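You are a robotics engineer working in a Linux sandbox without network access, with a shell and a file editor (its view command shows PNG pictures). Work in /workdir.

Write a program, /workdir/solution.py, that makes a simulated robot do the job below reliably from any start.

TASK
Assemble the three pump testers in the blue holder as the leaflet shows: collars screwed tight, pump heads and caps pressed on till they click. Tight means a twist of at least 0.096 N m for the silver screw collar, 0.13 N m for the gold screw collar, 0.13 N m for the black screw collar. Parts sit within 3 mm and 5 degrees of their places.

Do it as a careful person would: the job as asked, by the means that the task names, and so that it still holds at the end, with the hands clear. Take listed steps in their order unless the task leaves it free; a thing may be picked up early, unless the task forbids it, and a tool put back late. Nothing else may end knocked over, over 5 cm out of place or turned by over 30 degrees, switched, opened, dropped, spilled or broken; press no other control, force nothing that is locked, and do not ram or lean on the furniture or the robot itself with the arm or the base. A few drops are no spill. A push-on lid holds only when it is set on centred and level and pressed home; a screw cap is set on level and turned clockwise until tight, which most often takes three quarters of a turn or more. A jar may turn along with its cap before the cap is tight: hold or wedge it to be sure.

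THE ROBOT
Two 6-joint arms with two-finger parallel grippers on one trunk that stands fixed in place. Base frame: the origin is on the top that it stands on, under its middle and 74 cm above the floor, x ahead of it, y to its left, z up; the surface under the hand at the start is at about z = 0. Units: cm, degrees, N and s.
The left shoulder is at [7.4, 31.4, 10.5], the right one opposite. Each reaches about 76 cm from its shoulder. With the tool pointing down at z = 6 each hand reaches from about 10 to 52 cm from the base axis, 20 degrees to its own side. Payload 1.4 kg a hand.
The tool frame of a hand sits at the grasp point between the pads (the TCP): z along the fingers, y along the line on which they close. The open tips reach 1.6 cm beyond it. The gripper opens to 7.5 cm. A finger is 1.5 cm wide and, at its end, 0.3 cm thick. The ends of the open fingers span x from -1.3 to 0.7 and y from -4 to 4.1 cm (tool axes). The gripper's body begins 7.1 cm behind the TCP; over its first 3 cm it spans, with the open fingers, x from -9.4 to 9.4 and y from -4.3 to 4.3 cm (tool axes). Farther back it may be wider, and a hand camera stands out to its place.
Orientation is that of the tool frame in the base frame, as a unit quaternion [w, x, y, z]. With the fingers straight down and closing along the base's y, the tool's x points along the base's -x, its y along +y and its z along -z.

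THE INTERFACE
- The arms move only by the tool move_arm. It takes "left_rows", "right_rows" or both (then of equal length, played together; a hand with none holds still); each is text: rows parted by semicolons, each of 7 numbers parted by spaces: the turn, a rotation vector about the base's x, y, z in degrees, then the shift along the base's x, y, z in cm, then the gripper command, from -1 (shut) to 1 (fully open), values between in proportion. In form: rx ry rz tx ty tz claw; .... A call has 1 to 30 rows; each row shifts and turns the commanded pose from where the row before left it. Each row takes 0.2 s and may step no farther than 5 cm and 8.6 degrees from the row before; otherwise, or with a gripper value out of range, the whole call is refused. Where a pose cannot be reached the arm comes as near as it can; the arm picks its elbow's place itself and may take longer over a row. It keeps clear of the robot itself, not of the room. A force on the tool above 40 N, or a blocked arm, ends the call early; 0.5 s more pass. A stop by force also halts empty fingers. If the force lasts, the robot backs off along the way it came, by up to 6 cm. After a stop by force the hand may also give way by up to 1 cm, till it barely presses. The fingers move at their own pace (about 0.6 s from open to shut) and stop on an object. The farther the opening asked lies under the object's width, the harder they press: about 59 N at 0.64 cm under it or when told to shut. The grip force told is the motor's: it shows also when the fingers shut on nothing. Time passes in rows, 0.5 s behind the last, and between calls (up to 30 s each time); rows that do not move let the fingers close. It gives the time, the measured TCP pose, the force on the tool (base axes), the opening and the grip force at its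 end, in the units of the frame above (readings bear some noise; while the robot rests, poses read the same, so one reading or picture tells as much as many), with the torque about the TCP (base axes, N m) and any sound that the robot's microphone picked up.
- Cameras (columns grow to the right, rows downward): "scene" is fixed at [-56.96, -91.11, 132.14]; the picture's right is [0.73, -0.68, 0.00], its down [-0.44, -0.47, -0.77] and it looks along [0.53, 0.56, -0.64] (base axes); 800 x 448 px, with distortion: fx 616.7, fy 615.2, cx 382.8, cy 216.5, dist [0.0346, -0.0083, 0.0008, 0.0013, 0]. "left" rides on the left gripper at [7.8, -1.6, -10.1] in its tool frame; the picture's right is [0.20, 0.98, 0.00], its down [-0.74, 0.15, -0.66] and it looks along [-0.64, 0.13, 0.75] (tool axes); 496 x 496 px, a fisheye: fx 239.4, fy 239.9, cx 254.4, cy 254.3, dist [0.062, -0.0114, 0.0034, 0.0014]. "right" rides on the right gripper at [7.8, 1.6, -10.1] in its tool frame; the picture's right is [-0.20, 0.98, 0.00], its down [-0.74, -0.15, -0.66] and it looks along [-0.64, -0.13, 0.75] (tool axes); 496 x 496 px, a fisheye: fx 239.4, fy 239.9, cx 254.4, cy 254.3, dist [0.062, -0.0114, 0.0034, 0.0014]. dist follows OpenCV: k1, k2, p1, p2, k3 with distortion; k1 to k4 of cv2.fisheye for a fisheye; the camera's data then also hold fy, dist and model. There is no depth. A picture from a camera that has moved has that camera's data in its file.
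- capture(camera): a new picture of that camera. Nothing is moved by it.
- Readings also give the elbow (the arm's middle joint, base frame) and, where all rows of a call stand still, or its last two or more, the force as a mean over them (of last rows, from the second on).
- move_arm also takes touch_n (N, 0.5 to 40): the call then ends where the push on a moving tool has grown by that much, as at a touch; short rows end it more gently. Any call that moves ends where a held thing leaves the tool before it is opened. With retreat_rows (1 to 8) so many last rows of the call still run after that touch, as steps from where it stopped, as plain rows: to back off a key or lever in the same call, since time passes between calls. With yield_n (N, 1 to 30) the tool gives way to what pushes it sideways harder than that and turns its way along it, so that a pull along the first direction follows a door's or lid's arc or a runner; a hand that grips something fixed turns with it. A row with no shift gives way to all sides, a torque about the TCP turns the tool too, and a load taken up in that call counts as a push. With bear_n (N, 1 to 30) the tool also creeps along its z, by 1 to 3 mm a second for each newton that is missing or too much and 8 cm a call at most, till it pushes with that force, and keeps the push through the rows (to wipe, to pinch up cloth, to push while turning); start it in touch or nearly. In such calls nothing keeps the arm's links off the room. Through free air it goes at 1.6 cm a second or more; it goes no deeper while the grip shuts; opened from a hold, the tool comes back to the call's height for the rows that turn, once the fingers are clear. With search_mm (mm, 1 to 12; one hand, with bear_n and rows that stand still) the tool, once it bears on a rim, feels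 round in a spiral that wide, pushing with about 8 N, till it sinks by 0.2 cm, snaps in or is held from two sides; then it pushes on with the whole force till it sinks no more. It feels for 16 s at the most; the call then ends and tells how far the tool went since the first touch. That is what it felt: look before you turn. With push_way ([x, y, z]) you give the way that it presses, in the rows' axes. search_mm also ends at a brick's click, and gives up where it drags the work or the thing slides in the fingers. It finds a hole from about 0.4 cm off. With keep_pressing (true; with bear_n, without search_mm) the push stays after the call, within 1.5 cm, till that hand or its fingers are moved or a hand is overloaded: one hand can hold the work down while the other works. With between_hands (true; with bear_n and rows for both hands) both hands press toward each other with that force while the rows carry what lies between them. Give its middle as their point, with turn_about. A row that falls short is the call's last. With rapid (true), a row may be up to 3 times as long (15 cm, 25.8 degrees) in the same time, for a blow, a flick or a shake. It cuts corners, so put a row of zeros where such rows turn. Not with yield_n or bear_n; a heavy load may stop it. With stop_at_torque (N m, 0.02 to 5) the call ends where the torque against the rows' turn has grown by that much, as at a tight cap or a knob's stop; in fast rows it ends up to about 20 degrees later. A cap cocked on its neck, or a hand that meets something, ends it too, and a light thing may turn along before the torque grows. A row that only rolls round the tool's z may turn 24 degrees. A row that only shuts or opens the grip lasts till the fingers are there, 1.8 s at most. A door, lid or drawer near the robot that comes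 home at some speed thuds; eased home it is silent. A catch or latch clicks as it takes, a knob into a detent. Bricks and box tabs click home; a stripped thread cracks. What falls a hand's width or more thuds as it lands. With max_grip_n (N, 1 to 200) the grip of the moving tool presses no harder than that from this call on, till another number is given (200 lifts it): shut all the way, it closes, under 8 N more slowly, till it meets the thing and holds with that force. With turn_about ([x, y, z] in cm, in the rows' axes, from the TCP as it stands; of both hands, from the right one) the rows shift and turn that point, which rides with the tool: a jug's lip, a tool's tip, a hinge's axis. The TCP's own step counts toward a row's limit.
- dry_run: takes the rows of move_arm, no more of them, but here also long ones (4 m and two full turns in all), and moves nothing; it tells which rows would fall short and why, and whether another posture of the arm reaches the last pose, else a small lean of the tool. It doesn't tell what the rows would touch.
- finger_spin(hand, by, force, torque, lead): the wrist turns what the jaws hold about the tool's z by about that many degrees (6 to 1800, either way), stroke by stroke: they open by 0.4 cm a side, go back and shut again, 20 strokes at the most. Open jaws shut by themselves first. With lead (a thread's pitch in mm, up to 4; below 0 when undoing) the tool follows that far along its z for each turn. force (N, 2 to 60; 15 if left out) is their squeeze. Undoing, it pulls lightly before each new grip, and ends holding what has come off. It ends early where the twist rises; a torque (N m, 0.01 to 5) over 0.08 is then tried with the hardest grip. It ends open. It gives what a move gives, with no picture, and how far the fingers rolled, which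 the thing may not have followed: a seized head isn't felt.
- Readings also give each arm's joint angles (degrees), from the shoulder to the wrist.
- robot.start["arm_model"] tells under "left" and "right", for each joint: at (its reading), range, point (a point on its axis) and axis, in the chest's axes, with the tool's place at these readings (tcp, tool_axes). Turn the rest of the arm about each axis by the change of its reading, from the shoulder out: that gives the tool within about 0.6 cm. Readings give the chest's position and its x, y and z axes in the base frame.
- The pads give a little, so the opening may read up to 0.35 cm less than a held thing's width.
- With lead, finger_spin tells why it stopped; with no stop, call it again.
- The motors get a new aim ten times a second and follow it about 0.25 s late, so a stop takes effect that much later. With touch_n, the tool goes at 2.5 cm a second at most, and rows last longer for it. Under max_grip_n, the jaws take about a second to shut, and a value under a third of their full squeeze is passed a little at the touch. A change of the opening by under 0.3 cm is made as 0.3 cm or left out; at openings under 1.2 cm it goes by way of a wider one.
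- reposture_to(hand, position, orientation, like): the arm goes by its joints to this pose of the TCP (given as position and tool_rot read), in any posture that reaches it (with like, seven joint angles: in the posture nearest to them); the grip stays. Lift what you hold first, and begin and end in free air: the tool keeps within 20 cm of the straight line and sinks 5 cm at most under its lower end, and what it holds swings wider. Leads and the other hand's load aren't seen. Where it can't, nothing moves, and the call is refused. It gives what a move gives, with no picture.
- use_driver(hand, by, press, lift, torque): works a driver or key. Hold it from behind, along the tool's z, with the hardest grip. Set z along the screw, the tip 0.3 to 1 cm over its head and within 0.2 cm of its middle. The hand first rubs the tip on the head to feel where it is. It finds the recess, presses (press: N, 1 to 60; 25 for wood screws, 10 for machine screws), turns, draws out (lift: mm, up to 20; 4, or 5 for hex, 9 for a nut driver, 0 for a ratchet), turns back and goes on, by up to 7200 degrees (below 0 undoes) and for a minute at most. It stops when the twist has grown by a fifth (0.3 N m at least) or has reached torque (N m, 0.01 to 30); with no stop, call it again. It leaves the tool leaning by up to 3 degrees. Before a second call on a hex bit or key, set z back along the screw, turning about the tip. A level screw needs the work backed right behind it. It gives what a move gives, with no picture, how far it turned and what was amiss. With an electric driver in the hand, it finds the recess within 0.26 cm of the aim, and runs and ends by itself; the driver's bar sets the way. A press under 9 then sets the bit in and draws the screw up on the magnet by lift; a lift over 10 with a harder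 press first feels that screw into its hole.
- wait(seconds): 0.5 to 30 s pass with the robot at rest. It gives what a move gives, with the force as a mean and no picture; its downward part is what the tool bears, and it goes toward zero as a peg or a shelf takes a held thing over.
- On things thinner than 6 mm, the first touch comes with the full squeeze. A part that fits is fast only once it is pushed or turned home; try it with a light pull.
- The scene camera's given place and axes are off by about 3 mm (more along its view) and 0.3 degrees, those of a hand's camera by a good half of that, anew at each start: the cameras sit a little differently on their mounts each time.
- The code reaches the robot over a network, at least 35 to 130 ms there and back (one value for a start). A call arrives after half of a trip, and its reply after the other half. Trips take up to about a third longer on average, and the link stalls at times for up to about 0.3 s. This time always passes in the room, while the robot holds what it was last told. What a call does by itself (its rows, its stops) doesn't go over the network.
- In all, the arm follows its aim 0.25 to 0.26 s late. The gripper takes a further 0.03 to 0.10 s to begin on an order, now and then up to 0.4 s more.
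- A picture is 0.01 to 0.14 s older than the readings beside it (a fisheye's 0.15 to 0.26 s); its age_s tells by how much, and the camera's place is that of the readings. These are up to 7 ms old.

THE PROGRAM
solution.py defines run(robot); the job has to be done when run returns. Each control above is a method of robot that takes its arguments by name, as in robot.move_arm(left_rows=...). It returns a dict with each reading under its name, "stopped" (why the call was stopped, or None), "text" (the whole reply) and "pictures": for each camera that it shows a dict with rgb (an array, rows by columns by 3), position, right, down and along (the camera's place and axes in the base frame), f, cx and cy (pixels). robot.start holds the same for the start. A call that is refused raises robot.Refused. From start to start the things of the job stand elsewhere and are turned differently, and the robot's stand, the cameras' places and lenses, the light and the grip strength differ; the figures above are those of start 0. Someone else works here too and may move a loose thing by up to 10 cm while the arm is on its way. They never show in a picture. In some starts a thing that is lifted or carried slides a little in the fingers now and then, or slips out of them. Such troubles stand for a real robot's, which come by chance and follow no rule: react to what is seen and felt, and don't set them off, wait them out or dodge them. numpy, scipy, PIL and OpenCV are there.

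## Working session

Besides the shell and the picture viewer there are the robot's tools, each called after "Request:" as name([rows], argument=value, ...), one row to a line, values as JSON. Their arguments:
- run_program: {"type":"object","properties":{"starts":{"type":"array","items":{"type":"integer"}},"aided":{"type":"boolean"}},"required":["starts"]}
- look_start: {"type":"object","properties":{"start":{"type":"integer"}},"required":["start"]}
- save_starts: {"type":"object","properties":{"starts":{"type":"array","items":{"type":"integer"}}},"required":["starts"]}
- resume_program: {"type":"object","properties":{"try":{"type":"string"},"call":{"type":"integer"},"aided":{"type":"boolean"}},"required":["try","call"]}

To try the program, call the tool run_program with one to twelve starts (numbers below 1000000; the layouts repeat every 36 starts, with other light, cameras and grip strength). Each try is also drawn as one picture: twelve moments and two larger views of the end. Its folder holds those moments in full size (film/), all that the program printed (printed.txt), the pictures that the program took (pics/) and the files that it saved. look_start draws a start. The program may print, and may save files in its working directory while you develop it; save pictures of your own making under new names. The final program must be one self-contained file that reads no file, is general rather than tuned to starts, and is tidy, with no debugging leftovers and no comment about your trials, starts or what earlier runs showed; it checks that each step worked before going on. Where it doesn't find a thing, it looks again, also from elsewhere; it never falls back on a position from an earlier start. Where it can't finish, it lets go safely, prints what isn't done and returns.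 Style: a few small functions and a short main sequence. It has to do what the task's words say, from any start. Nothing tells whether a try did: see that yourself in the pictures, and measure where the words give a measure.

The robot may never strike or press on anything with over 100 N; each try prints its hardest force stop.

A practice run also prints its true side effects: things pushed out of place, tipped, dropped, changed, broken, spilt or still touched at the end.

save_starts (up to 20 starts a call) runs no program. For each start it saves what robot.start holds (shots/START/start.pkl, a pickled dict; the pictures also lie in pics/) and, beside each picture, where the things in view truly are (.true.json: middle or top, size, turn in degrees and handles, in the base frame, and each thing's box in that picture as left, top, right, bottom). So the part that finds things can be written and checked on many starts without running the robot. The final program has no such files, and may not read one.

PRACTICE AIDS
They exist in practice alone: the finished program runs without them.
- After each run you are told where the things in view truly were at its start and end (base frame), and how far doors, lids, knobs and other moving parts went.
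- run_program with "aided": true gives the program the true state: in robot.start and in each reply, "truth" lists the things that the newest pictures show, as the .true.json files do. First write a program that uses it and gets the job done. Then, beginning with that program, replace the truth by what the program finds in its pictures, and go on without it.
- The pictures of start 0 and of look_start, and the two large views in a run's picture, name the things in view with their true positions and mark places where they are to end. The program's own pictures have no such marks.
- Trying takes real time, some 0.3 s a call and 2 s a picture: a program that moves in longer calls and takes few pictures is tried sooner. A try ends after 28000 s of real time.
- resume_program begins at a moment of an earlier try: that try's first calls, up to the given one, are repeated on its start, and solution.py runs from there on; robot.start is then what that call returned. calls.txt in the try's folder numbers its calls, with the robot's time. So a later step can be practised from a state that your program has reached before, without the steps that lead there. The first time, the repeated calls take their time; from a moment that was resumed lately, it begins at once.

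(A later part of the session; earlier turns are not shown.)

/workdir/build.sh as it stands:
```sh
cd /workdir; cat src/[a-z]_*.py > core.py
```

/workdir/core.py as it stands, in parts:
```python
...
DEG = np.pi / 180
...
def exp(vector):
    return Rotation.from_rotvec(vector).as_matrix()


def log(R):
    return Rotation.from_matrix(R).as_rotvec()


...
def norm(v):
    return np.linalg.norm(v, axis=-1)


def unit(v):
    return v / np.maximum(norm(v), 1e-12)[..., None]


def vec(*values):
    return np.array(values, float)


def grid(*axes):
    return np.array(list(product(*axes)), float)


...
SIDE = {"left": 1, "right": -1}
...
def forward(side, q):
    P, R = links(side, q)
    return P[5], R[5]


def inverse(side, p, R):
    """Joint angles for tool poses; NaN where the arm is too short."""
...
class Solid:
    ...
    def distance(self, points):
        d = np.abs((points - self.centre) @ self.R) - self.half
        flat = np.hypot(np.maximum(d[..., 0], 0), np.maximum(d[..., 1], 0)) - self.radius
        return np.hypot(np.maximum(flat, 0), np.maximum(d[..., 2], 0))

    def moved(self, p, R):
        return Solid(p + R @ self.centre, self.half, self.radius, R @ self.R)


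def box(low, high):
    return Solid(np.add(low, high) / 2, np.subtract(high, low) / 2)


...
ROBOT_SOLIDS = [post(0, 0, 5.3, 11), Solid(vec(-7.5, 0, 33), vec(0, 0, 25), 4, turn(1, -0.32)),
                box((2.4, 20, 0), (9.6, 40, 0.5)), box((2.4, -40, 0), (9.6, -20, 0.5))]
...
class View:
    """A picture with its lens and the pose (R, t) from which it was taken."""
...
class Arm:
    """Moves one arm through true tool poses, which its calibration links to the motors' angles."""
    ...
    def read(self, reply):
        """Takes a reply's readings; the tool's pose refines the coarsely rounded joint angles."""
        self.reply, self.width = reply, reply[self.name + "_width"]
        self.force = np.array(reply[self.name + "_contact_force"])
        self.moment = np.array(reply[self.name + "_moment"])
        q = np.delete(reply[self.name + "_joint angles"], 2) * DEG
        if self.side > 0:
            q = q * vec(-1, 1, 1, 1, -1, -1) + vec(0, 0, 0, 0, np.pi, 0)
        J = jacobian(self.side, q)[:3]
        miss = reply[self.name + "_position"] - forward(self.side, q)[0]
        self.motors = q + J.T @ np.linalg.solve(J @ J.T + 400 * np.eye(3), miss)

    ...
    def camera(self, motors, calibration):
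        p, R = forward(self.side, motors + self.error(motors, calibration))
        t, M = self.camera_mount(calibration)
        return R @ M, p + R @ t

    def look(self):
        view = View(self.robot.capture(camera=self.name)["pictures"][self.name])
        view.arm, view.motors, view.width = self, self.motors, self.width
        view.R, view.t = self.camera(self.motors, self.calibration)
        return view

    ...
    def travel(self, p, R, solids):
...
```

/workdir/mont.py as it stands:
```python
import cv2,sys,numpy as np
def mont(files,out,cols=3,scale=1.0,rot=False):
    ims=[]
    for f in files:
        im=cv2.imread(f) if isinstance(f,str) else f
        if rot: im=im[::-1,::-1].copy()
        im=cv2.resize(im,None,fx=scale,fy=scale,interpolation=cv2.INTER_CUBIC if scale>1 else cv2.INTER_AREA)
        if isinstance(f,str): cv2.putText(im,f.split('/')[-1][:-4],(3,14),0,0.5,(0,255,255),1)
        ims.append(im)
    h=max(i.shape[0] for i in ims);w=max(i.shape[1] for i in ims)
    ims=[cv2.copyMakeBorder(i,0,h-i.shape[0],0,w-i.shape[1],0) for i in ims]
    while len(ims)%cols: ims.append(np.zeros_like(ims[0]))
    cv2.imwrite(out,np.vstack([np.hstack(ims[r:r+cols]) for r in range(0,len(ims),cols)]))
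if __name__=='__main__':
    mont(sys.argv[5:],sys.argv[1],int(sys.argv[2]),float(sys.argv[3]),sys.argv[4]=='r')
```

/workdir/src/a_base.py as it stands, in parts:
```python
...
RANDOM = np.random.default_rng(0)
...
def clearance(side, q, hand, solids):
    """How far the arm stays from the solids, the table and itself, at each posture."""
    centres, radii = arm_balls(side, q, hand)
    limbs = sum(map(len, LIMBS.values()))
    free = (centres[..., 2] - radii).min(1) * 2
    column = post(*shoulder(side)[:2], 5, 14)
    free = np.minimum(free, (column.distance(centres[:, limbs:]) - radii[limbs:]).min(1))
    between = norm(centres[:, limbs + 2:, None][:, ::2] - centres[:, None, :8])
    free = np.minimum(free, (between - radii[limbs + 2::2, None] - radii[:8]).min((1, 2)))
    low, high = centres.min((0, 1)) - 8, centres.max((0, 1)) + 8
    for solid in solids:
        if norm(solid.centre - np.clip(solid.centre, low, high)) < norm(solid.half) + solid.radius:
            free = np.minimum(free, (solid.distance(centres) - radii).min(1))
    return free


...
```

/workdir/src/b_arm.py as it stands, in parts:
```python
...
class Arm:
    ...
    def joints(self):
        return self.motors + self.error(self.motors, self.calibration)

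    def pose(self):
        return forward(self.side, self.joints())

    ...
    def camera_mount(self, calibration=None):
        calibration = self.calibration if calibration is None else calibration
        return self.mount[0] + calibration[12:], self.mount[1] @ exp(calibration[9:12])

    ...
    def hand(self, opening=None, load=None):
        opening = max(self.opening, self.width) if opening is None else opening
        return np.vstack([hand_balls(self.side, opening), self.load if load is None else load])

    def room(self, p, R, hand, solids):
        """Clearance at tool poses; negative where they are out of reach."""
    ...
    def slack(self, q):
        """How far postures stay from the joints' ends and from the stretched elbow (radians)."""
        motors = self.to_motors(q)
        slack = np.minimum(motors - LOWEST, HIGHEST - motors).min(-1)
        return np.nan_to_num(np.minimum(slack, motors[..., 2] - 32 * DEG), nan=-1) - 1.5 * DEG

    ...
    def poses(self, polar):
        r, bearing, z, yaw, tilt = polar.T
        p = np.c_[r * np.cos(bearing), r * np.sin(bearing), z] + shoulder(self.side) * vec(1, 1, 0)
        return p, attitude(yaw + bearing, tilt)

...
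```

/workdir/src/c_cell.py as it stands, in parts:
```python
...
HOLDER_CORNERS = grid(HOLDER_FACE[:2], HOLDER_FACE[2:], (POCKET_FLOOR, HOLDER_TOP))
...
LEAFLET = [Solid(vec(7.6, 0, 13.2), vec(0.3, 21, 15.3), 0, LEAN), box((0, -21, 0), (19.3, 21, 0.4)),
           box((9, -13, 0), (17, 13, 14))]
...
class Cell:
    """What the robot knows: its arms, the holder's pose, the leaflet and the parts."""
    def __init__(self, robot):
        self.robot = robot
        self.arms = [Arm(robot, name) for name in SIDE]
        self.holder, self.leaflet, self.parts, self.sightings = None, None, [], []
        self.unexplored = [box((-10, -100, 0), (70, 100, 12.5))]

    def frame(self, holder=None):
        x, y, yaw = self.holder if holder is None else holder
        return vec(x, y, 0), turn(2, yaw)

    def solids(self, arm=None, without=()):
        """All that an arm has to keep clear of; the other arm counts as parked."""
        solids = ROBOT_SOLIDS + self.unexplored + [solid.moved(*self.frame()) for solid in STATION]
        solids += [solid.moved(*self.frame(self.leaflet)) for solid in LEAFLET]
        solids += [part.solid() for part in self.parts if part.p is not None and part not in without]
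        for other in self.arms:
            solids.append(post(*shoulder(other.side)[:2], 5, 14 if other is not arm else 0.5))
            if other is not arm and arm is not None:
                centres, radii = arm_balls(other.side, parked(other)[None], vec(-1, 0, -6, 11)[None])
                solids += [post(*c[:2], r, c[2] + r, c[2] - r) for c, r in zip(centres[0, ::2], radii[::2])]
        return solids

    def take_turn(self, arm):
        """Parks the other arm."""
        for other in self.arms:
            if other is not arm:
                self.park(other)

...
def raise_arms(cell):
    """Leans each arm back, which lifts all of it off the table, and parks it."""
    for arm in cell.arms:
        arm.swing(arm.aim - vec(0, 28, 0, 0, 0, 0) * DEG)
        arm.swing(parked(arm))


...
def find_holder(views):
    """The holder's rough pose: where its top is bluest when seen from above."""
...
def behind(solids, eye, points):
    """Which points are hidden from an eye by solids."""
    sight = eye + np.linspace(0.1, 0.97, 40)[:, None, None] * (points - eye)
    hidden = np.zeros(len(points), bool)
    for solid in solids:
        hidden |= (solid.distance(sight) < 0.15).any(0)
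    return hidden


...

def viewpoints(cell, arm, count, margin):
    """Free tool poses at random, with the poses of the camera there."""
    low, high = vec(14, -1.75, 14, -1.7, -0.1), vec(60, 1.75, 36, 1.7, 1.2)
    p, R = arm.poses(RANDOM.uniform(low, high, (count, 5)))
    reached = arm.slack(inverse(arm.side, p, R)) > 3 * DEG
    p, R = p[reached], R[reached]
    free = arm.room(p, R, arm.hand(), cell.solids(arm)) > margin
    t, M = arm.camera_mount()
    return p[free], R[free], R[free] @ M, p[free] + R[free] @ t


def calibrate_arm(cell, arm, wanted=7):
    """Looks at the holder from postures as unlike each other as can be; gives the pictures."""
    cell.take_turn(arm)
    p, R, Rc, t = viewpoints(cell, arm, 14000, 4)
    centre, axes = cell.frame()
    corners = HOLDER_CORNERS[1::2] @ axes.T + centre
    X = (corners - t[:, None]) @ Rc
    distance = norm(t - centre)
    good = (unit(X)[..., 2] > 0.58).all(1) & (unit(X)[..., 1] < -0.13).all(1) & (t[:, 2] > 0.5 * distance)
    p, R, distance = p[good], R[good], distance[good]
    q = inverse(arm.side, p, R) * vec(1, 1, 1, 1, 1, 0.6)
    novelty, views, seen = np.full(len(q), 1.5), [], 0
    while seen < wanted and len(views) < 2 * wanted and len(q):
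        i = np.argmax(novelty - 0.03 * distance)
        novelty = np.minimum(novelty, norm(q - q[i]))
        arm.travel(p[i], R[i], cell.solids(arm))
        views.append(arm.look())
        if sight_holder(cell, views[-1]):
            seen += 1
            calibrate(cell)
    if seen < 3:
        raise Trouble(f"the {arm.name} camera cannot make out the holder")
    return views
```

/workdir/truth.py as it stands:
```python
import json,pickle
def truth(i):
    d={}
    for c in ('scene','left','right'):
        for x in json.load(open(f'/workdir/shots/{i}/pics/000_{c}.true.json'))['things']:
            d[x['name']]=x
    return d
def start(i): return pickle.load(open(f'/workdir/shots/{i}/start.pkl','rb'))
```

View /workdir/start0/pics/000_scene.png

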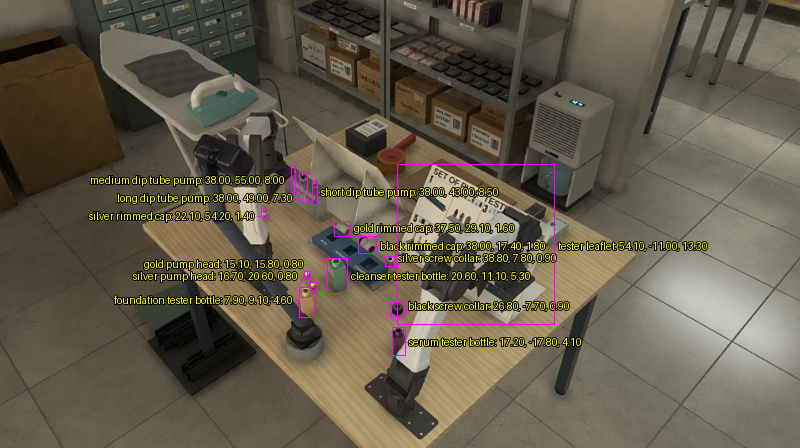

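```bash
cd /workdir; ls v | head -80; ls runs/004_start8/pics | head -8; ls runs/003_start0/pics | grep png | wc -l; python3 mont.py v/a.png 3 1 r $(ls runs/004_start8/pics/*.png | sed -n '6p;10p;14p;30p;34p;40p')
```

```text
a.png
b.png
lay0.png
lay1.png
sc0.png
sc1.png
sc2.png
sc3.png
sc4.png
sc5.png
000_left.json
000_left.png
000_right.json
000_right.png
000_scene.json
000_scene.png
006_left.json
006_left.png
13
```

View /workdir/v/a.png

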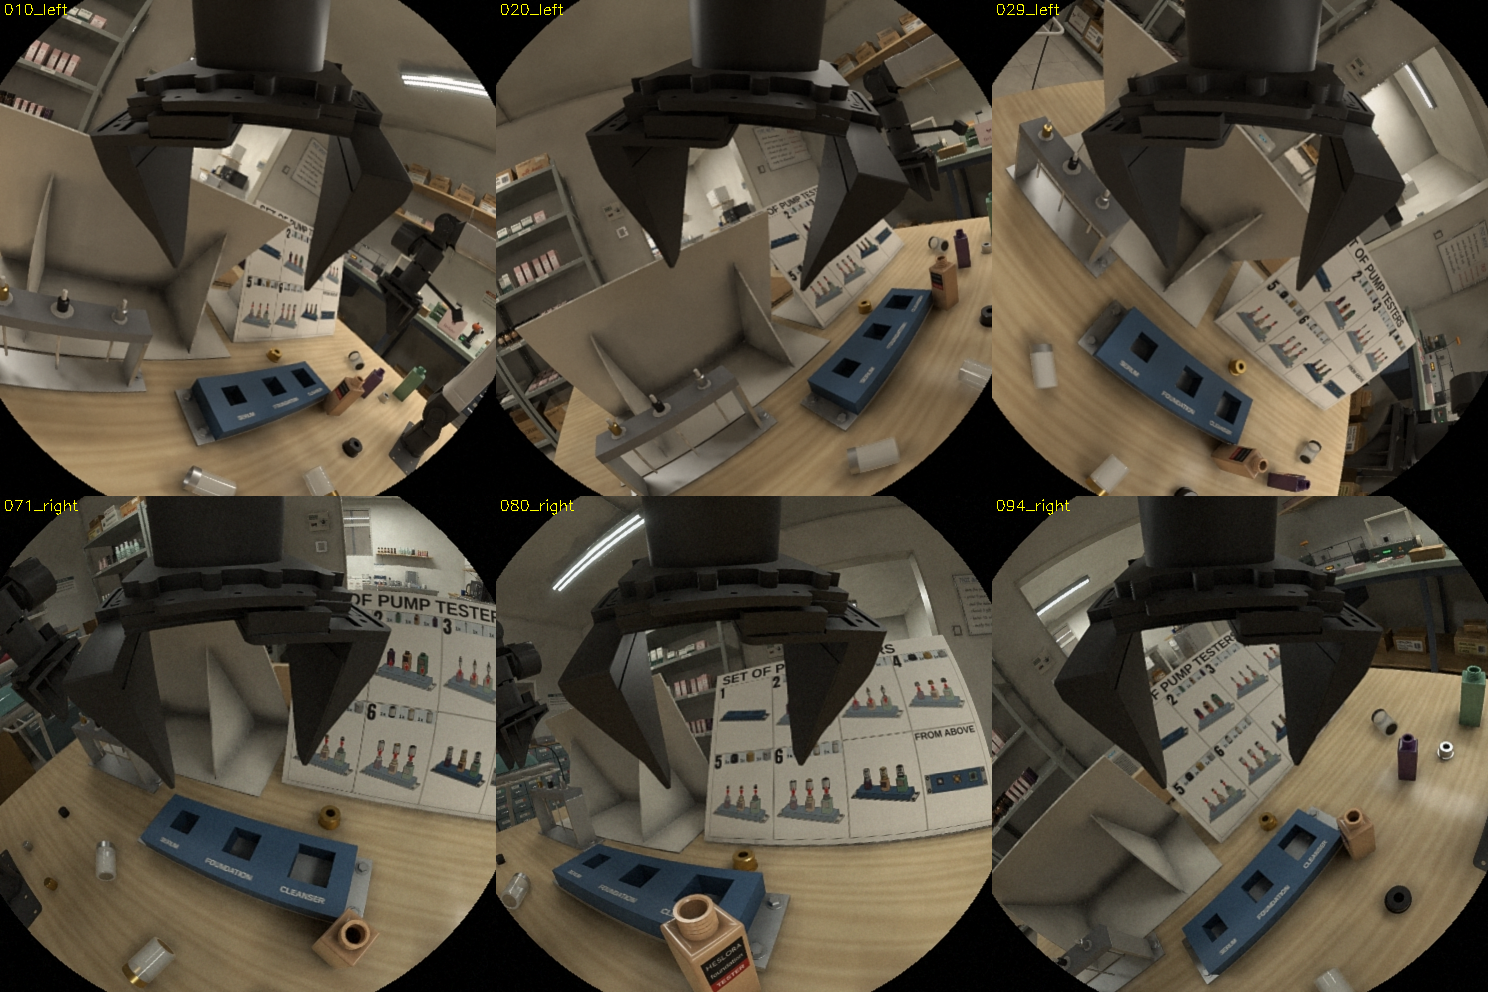

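```bash
cd /workdir; cat > dv.py <<'EOF'
"""dev helpers: spy on the robot, checkpoints"""
import pickle, io, time, os, numpy as np
class Spy:
    def __init__(s, robot):
        s.robot=robot; s.start=robot.start; s.Refused=robot.Refused; s.n=0; s.log=[]; s.truth={}; s.clock=0; s.verbose=False
        s.note(robot.start)
    def note(s,r):
        t=r.get('truth')
        if t:
            for x in (t['things'] if isinstance(t,dict) else t): s.truth[x['name']]=dict(x,n=s.n)
        if 'clock' in r: s.clock=r['clock']
    def __getattr__(s,name):
        if name.startswith('__'): raise AttributeError(name)
        f=getattr(s.robot,name)
        def call(**k):
            r=f(**k); s.n+=1; s.note(r)
            s.log.append(dict(n=s.n,name=name,args=k,r={a:b for a,b in r.items() if a!='pictures'}))
            if name!='capture':
                odd=[l for l in r['text'].split('\n') if l.strip() and not l.startswith(('left_','right_','chest','clock')) and 'joints allow' not in l]
                if odd or r['stopped']: print(f'  [{s.n} {s.clock}s]',{a:b for a,b in k.items() if 'rows' not in a},'|'.join(odd),'| stopped:',r['stopped'],flush=True)
            return r
        return call
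class P(pickle.Pickler):
    def persistent_id(s,o): return 'robot' if isinstance(o,Spy) else None
    def reducer_override(s,o):
        if isinstance(o,np.ndarray) and o.dtype==np.float32 and o.ndim==3 and o.shape[2]==3 and o.shape[0]>400:
            import cv2
            return unpng,(cv2.imencode('.png',o.astype(np.uint8))[1].tobytes(),)
        return NotImplemented
def unpng(b):
    import cv2
    return cv2.imdecode(np.frombuffer(b,np.uint8),1).astype(np.float32)
def save(obj,path):
    with open(path,'wb') as f: P(f).dump(obj)
def load(path,robot=None):
    class U(pickle.Unpickler):
        def persistent_load(s,i): return robot
    with open(path,'rb') as f: return U(f).load()
def checkpoint(cell,name,**extra):
    r=cell.robot
    save(dict(cell=cell,n=r.n,truth=r.truth,**extra),f'ck_{name}.pkl')
    print(f'CHECKPOINT {name} call {r.n} clock {r.clock}',flush=True)
def restore(path,robot):
    d=load(path,robot); robot.n=d['n']; robot.truth=d['truth']; return d
def dump(robot): pickle.dump(robot.log,open('log.pkl','wb'))
EOF
python3 - <<'EOF'
import re
s=open('/workdir/src/c_cell.py').read()
s=s.replace('''        solids += [solid.moved(*self.frame(self.leaflet)) for solid in LEAFLET]
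''','''        leaflets = [self.leaflet] if self.leaflet is not None else [vec(34.5, self.holder[1] - y, 0) for y in (20, 29)]
        solids += [solid.moved(*self.frame(leaflet)) for leaflet in leaflets for solid in LEAFLET]
''')
s+='''

TABLE = grid(np.arange(2, 52, 3.0), np.arange(-75, 73, 3.0), [1.0])


def sight(arm, Rc, t, points):
    """How well points show (0 to 1) from poses of an arm's camera, if only its hand is in the way."""
    X = (points - t[:, None]) @ Rc
    rays = unit(X)
    clear = (rays[..., 1] < -0.12) & (rays[..., 2] > 0.52) & (np.abs(rays[..., :2]).max(-1) < 0.8)
    return clear * np.clip((t[:, None, 2] / norm(X) - 0.35) * 3, 0, 1) * np.clip((62 - norm(X)) / 25, 0, 1)


def survey(cell, arm, points, most=8):
    """Takes pictures till the points have been seen well from two sides, as far as the arm can."""
    cell.take_turn(arm)
    fixed = cell.solids(arm)[len(ROBOT_SOLIDS) + len(cell.unexplored):]
    points = points[~behind(fixed, None, points)]
    p, R, Rc, t = viewpoints(cell, arm, 5000, 2.6)
    p, R, Rc, t = p[:600], R[:600], Rc[:600], t[:600]
    quality = sight(arm, Rc, t, points)
    views = []
    while len(views) < most:
        need = np.full(len(points), 2.2)
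        for view in cell.views + views:
            need -= sight(view.arm, view.R[None], view.t[None], points)[0] * ~behind(fixed, view.t, points)
        near = np.min([norm(t - view.t) for view in cell.views + views], 0)
        gain = np.minimum(quality, np.maximum(need, 0)) @ np.maximum(need, 0) * np.clip(near / 10, 0, 1)
        i = np.argmax(gain)
        if gain[i] < 0.015 * len(points):
            break
        quality[i] = 0
        arm.travel(p[i], R[i], cell.solids(arm))
        views.append(arm.look())
    cell.views += views
'''
s=s.replace('''    sight = eye + np.linspace(0.1, 0.97, 40)[:, None, None] * (points - eye)
''','''    line = points[None] if eye is None else eye + np.linspace(0.1, 0.97, 40)[:, None, None] * (points - eye)
''').replace("solid.distance(sight) < 0.15","solid.distance(line) < 0.15")
s=s.replace("self.holder, self.leaflet, self.parts, self.sightings = None, None, [], []","self.holder, self.leaflet, self.parts, self.sightings, self.views = None, None, [], [], []")
open('/workdir/src/c_cell.py','w').write(s)
EOF
sh build.sh
cat > solution.py <<'EOF'
import sys;sys.path.insert(0,'/workdir')
import traceback
from core import *
import dv
def run(robot):
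    robot=dv.Spy(robot)
    try:
        cell=Cell(robot)
        raise_arms(cell)
        scene=View(robot.capture(camera='scene')['pictures']['scene'])
        cell.holder=find_holder([scene]+[a.look() for a in cell.arms])
        print('holder',cell.holder)
        for arm in cell.arms:
            cell.views+=calibrate_arm(cell,arm)
            print(arm.name,len(cell.views),len(cell.sightings),cell.holder.round(3),(arm.calibration[:12]/DEG).round(2),arm.calibration[12:].round(2),robot.clock)
            for v in cell.views: v.R,v.t=v.arm.camera(v.motors,v.arm.calibration)
            survey(cell,arm,TABLE[TABLE[:,1]*arm.side>-4])
            print('survey',len(cell.views),robot.clock)
        dv.checkpoint(cell,'survey',scene=scene)
    except Exception: traceback.print_exc(file=sys.stdout)
    finally: dv.dump(robot)
EOF
cat > fake.py <<'EOF'
"""kinematic stand-in robot for offline checks of the planning code"""
import numpy as np, copy
from core import *
from truth import start
class Fake:
    class Refused(Exception): pass
    def __init__(s,i):
        s.start=start(i); s.q={}; s.clock=0; s.w={'left':7.5,'right':7.5}; s.rows=0
        for n in SIDE: s.q[n]=Arm(s,n).motors
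        s.path={n:[] for n in SIDE}
    def reply(s):
        r=dict(stopped=None,text='',clock=round(s.clock,1))
        for n,side in SIDE.items():
            q=s.q[n].copy(); p,R=forward(side,q)
            if side>0: q=(q-vec(0,0,0,0,np.pi,0))*vec(-1,1,1,1,-1,-1)
            r.update({n+'_position':p,n+'_width':s.w[n],n+'_contact_force':[0,0,0],n+'_moment':[0,0,0],n+'_joint angles':np.insert(q/DEG,2,0)})
        return r
    def move_arm(s,**k):
        for n,side in SIDE.items():
            if n+'_rows' in k:
                p,R=forward(side,s.q[n])
                for row in k[n+'_rows'].split(';'):
                    v=np.array(row.split(),float); assert norm(v[:3])<=8.6 and norm(v[3:6])<=5,v
                    p=p+v[3:6]; R=exp(v[:3]*DEG)@R; s.clock+=0.2; s.w[n]=(v[6]+1)*3.75
                    s.q[n]=inverse(side,p,R); s.path[n].append(s.q[n])
        s.clock+=0.6
        return s.reply()
    def capture(s,camera): return dict(pictures=s.start['pictures'])
EOF
cat > u1.py <<'EOF'
import time,core
from fake import *
from truth import truth
for i in (0,8,33):
    t0=time.time()
    r=Fake(i); cell=Cell(r); raise_arms(cell)
    cell.holder=vec(*truth(i)['short dip tube pump']['centre'][:2],0)-vec(6.4,25,0)
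    core.sight_holder=lambda c,v:True; core.calibrate=lambda c:None
    for arm in cell.arms:
        cell.views+=calibrate_arm(cell,arm); print(len(cell.views),r.clock,time.time()-t0)
        survey(cell,arm,TABLE[TABLE[:,1]*arm.side>-4]); print(len(cell.views),r.clock,time.time()-t0)
    cov=sum(sight(v.arm,v.R[None],v.t[None],TABLE)[0] for v in cell.views).reshape(17,-1)
    for row in cov[::-1]: print(''.join(str(min(9,int(c))) for c in row[::-1]))
EOF
python3 u1.py
```

```text
Traceback (most recent call last):
  File "/workdir/u1.py", line 10, in <module>
    cell.views+=calibrate_arm(cell,arm); print(len(cell.views),r.clock,time.time()-t0)
                ~~~~~~~~~~~~~^^^^^^^^^^
  File "/workdir/core.py", line 765, in calibrate_arm
    raise Trouble(f"the {arm.name} camera cannot make out the holder")
core.Trouble: the left camera cannot make out the holder
```

```bash
cd /workdir; cat > u2.py <<'EOF'
import time,core
from fake import *
from truth import truth
for i in (0,8,33):
    r=Fake(i); cell=Cell(r); raise_arms(cell)
    cell.holder=vec(*truth(i)['short dip tube pump']['centre'][:2],0)-vec(6.4,25,0)
    for arm in cell.arms:
        t0=time.time()
        p, R, Rc, t = viewpoints(cell, arm, 14000, 4)
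        centre, axes = cell.frame()
        corners = HOLDER_CORNERS[1::2] @ axes.T + centre
        X = (corners - t[:, None]) @ Rc
        distance = norm(t - centre)
        print(i,arm.name,len(p),(unit(X)[..., 2] > 0.58).all(1).sum(),(unit(X)[..., 1] < -0.13).all(1).sum(),((unit(X)[..., 2] > 0.58).all(1) & (unit(X)[..., 1] < -0.13).all(1)).sum(),time.time()-t0)
        print(clearance(arm.side,arm.joints()[None],arm.hand(),cell.solids(arm)), arm.pose()[0])
EOF
python3 u2.py
```

```text
0 left 0 0 0 0 0.29056477546691895
[0.08505791] [18.14476211 47.3442658  20.20542475]
0 right 0 0 0 0 0.2590658664703369
[0.08503282] [ 18.14477998 -47.34415007  20.20535077]
8 left 0 0 0 0 0.2765083312988281
[0.08507932] [18.1447587  47.34435728 20.20534688]
8 right 0 0 0 0 0.258181095123291
[0.08501203] [ 18.14465622 -47.34415662  20.2051587 ]
33 left 0 0 0 0 0.27764058113098145
[0.08505769] [18.14469212 47.34404481 20.20551674]
33 right 0 0 0 0 0.269512414932251
[0.08502564] [ 18.14466195 -47.34429626  20.20541394]
```

```bash
cd /workdir; python3 - <<'EOF'
s=open('/workdir/src/c_cell.py').read()
s=s.replace("self.unexplored = [box((-10, -100, 0), (70, 100, 12.5))]","self.unexplored = [box((x, y - w, 0), (70, y + w, 11)) for x, y, w in ((21, 0, 99), (2, 0, 15), (2, 70, 25), (2, -70, 25))]")
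s=s.replace("viewpoints(cell, arm, 14000, 4)","viewpoints(cell, arm, 14000, 3.4)")
open('/workdir/src/c_cell.py','w').write(s)
EOF
sh build.sh; python3 u2.py; python3 u1.py
```

```text
0 left 201 0 180 0 0.33330702781677246
[3.49984306] [18.14476211 47.3442658  20.20542475]
0 right 216 12 166 12 0.28402066230773926
[3.49984267] [ 18.14477998 -47.34415007  20.20535077]
8 left 191 0 149 0 0.304201602935791
[3.4998487] [18.1447587  47.34435728 20.20534688]
8 right 188 0 140 0 0.2881147861480713
[3.49984778] [ 18.14465622 -47.34415662  20.2051587 ]
33 left 210 0 165 0 0.296128511428833
[3.49980942] [18.14469212 47.34404481 20.20551674]
33 right 216 0 169 0 0.29079532623291016
[3.49984991] [ 18.14466195 -47.34429626  20.20541394]
7 17.599999999999984 0.4764087200164795
15 44.200000000000095 1.6341216564178467
22 63.20000000000031 2.160621166229248
30 82.80000000000047 4.503381252288818
00122334445555544555665544444444444334433322111000
11223445556667656677888666655544555444443432221000
12333456666788878899999888866655655545543433211100
12333466777898989999999999987555655555444442211110
11334557788999999999999999887665665545444432211111
11224444888999999999999999786654655545543432221111
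12223445588999999999999999866443454444433332221111
12223334553899999999999998755433344444432332211111
22223344332239999999999954321222233333433232211111
22223333332222346679987543211221223333322222221111
22223333332211134436654321111111112222232222221111
22223223332200123334444321111110112222232222221111
22212222321000112333344222111111011222232223211111
11112211111000001223223222111111001122232223211111
11111111100000001112221222211111000012222221211111
11111111100000000111211122211111000000101211111111
11111111100000000011011122211111000000000011111111
7 21.999999999999975 0.48140716552734375
15 44.40000000000009 1.669431209564209
22 62.20000000000029 2.1992721557617188
30 81.60000000000045 4.457818984985352
00111222133444555566665444455555554333233322211000
01112223234455666677766666677777776555555543221000
11122233335555676788877788877888886555566554432100
11222333435666777899998798999998986666666654432211
12223333433566677999988988999998976666677554433211
22223334443445556879999999999987665555565555433211
22233344454444535689999999999987444334455555432221
22233444454334234669999999999976433333344444422221
22333444443332122457999999999964222333334443332221
22334433342221111357999999999743111233334333332111
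22222222232221101255799999995321000012223322222111
01122222232110001144669999985321100001133333222211
01122222220000001133445798743221100001123333322211
01122222220000000122334565421110000001112333332221
01122222200000000122234543331100000000111223322221
01112221100000000011111112321100000000111222211111
00111111100000000011111111111100000000001122111111
7 22.199999999999974 0.5223844051361084
15 48.00000000000013 1.7266359329223633
22 66.00000000000031 2.239987373352051
30 83.60000000000045 4.5355823040008545
00011122222224455555544444555655555655545433211100
00112222333334666667775666666766667766556543321110
01122233334334667778887788888777777776656654322111
11222333444333677889999999999998878766676665322211
00123332445333688899999999999999889777777664332211
01122233334434469989999999999999987766656655432221
01222333333333458899999999999988857655546555433221
11223333334422345799999999999987444445534554433221
12223333344422134569999999999975431333344454443221
12223333343311133467999999999764300112244444443221
11111222333111123446799999974420000011134443343221
11111222233111112344457798754211000011113333332111
11111222221011000222344567653211000001112233222110
11111222211000000022323332322211000001112221222100
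11111222111000000012223332101000000000111211112100
11111222110000000001122321100000000000111111111000
11111111110000000000011111100000000000001111110000
```

```bash
cd /workdir; cat > u2.py <<'EOF'
import time,core
from fake import *
from truth import truth
r=Fake(0); cell=Cell(r); raise_arms(cell)
cell.holder=vec(*truth(0)['short dip tube pump']['centre'][:2],0)-vec(6.4,25,0)
arm=cell.arms[0]
low, high = vec(14, -1.75, 14, -1.7, -0.1), vec(60, 1.75, 36, 1.7, 1.2)
p, R = arm.poses(RANDOM.uniform(low, high, (14000, 5)))
q=inverse(arm.side,p,R); ok=arm.slack(q)>3*DEG; print(ok.sum()); q=q[ok]
print('none',(clearance(1,q,arm.hand(),[])>3.4).mean())
for s in cell.solids(arm):
    c=clearance(1,q,arm.hand(),[s]); print(s.centre.round(1),s.half.round(1),round((c>3.4).mean(),2), clearance(1,arm.joints()[None],arm.hand(),[s]))
EOF
python3 u2.py
```

```text
3805
none 0.37818659658344284
[0.  0.  5.5] [0.  0.  5.5] 0.37 [3.49984306]
[-7.5  0.  33. ] [ 0.  0. 25.] 0.35 [3.49984306]
[ 6.  30.   0.2] [ 3.6 10.   0.2] 0.38 [3.49984306]
[  6.  -30.    0.2] [ 3.6 10.   0.2] 0.38 [3.49984306]
[45.5  0.   5.5] [24.5 99.   5.5] 0.29 [3.49984306]
[36.   0.   5.5] [34.  15.   5.5] 0.33 [3.49984306]
[36.  70.   5.5] [34.  25.   5.5] 0.33 [3.49984306]
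[ 36.  -70.    5.5] [34.  25.   5.5] 0.38 [3.49984306]
[31.  18.   1.6] [ 4.3 13.   1.6] 0.38 [3.49984306]
[31.  18.   0.4] [ 4.3 15.3  0.4] 0.38 [3.49984306]
[38.  49.   5.4] [2.2 9.  5.4] 0.37 [3.49984306]
[38.  49.   0.4] [ 3.  11.5  0.4] 0.38 [3.49984306]
[52.7 41.  13.2] [ 0.3 21.  15.3] 0.3 [3.49984306]
[50.6 41.   0.2] [ 9.6 21.   0.2] 0.38 [3.49984306]
[47.8 28.4 10. ] [ 1.8  0.3 10.6] 0.36 [3.49984306]
[47.8 53.6 10. ] [ 1.8  0.3 10.6] 0.37 [3.49984306]
[42.1 -2.  13.2] [ 0.3 21.  15.3] 0.33 [3.49984306]
[44.2 -2.   0.2] [ 9.6 21.   0.2] 0.38 [3.49984306]
[47.5 -2.   7. ] [ 4. 13.  7.] 0.36 [3.49984306]
[ 42.1 -11.   13.2] [ 0.3 21.  15.3] 0.35 [3.49984306]
[ 44.2 -11.    0.2] [ 9.6 21.   0.2] 0.38 [3.49984306]
[ 47.5 -11.    7. ] [ 4. 13.  7.] 0.37 [3.49984306]
[ 6.  30.   0.2] [0.  0.  0.2] 0.38 [3.49984306]
[  6. -30.   7.] [0. 0. 7.] 0.37 [3.49984306]
[  3.7 -26.7  17.2] [0.  0.  4.6] 0.37 [3.49984306]
[ -0.9 -20.1  26.1] [0.  0.  4.6] 0.36 [3.49984306]
[ -1.5 -19.4  36.8] [0.  0.  4.2] 0.36 [3.49984306]
[  5.3 -29.   39.3] [0.  0.  4.2] 0.37 [3.49984306]
[ 10.  -35.8  41.1] [0.  0.  4.5] 0.38 [3.49984306]
[ 14.9 -42.7  39.3] [0.  0.  3.5] 0.38 [3.49984306]
[ 16.3 -44.7  26.3] [ 0.  0. 11.] 0.38 [3.49984306]
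```

```bash
cd /workdir; python3 - <<'EOF'
s=open('/workdir/src/a_base.py').read()
s=s.replace("free = np.minimum(free, (between - radii[limbs + 2::2, None] - radii[:8]).min((1, 2)))","free = np.minimum(free, 1 + 2 * (between - radii[limbs + 2::2, None] - radii[:8]).min((1, 2)))")
open('/workdir/src/a_base.py','w').write(s)
s=open('/workdir/src/c_cell.py').read()
a=s.index("def viewpoints(");b=s.index("    q = inverse(arm.side, p, R) * vec(1, 1, 1, 1, 1, 0.6)")
s=s[:a]+'''def viewpoints(cell, arm, margin, useful):
    """Free tool poses at random for which `useful` holds, with the poses of the camera there."""
    low, high = vec(14, -1.75, 13, -1.7, -0.1), vec(60, 1.75, 36, 1.7, 1.2)
    p, R = arm.poses(RANDOM.uniform(low, high, (40000, 5)))
    t, M = arm.camera_mount()
    poses = p, R, R @ M, p + R @ t
    kept = np.flatnonzero(arm.slack(inverse(arm.side, p, R)) > 3 * DEG)
    kept = kept[useful(poses[2][kept], poses[3][kept])][:1200]
    kept = kept[arm.room(p[kept], R[kept], arm.hand(), cell.solids(arm)) > margin]
    return [values[kept] for values in poses]


def calibrate_arm(cell, arm, wanted=7):
    """Looks at the holder from postures as unlike each other as can be; gives the pictures."""
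    cell.take_turn(arm)
    centre, axes = cell.frame()
    corners = HOLDER_CORNERS[1::2] @ axes.T + centre

    def shows_holder(Rc, t):
        rays = unit((corners - t[:, None]) @ Rc)
        return ((rays[..., 2] > 0.58) & (rays[..., 1] < -0.13)).all(1) & (t[:, 2] > 0.5 * norm(t - centre))

    p, R, _, t = viewpoints(cell, arm, 3.4, shows_holder)
    distance = norm(t - centre)
'''+s[b:]
s=s.replace('''    p, R, Rc, t = viewpoints(cell, arm, 5000, 2.6)
    p, R, Rc, t = p[:600], R[:600], Rc[:600], t[:600]
''','''    p, R, Rc, t = viewpoints(cell, arm, 2.6, lambda Rc, t: sight(arm, Rc, t, points[::9]).sum(1) > 0.5)
''')
s=s.replace('''        quality[i] = 0
''','''        quality[i] = 0
''')
open('/workdir/src/c_cell.py','w').write(s)
EOF
sh build.sh; python3 u1.py
```

```text
7 25.599999999999962 0.3022022247314453
15 49.60000000000015 1.5493452548980713
22 73.4000000000004 1.921355962753296
30 99.40000000000066 4.401326656341553
12233444454545556656677776666654323222222211221110
22334444566656677888889887777755444333333222222110
22244445467767788999999999988764456543333333322210
22234455457778899999999999987645556644433333322200
22234455457779999999999999978555555655443233332210
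22244455456778999999999999976555555655443433332110
22344445554789999999999998666555665655533443331111
11244443534568999999999995446655655545444444311111
11223333333457899999999974335544555644445444211111
12223333333344889999999664423444344433443333322111
12223344333343478999865333323323334433233333322211
01224444332333345676444433211111223322233333322221
01333443332333334554433333221111122222223333322221
12233433322332332033333333221111111022222333222221
11221233322321100012222333221111110001122222222211
11211123322211000011122222111111110000011111222111
11111122212210000011111111110000000000001111112111
7 26.399999999999963 0.3151664733886719
15 49.800000000000146 1.5473229885101318
22 70.20000000000034 1.8564023971557617
30 95.40000000000059 4.154843807220459
11121122222344444444444466665555554434444332211100
11223222333355555555555777777666765555554433221110
12233223333556666766668888999888876656555433222111
22233333333566767967779999999999987666665443322211
22333433333565567977899999999999977766665444322211
22333433333555557888999999999999976767555533332221
22334433223455534789999999999999777555554333333221
11334432223455334689999999999995644343344333333221
11223332223343222457999999999863433333333322233210
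22333333223232222333789999997742112233433333333210
22333344323343222224676789864422111223344433333320
22333344323333333223577676543311112111344433333321
22332223223332333223455655333310111111123333332221
11222222233332333123344423333101111111122233332222
11222222233322332112232111222011111111112222211111
11222221223322121112221110011000011111111222111111
11122221123211101111111111000000001111111122111000
7 26.799999999999958 0.3000462055206299
15 51.200000000000166 1.5813367366790771
22 69.60000000000035 1.8829412460327148
30 87.40000000000049 4.271463632583618
00001122333333334444434445555555554443335443322100
01112223333333455555466566667766655444335554432210
11122233334444455554677777788888764455555555333210
11222334444455566655789889988999865565666654422110
11223444444555556456999999999999866456567653322211
12234444445566555357999999999999755556655533222211
12234444455664555558999999999998565446663433222111
22344444455543544567999999999996544435433443322111
13344434333332344458999999999965544443333343322111
11112233333322443346999999999543443332233343331111
11112333333323432335667999999543333322223333332111
11112333333223422334666788875222112222223333322111
11113333322222322334544664443211000222223333322211
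11122322222220122234433342442211000122222332322221
11222222221100012222333222222111000112222222122221
11222222111000001221221122111111000111122112112221
11122211111000000011111111111110000111110010011211
```

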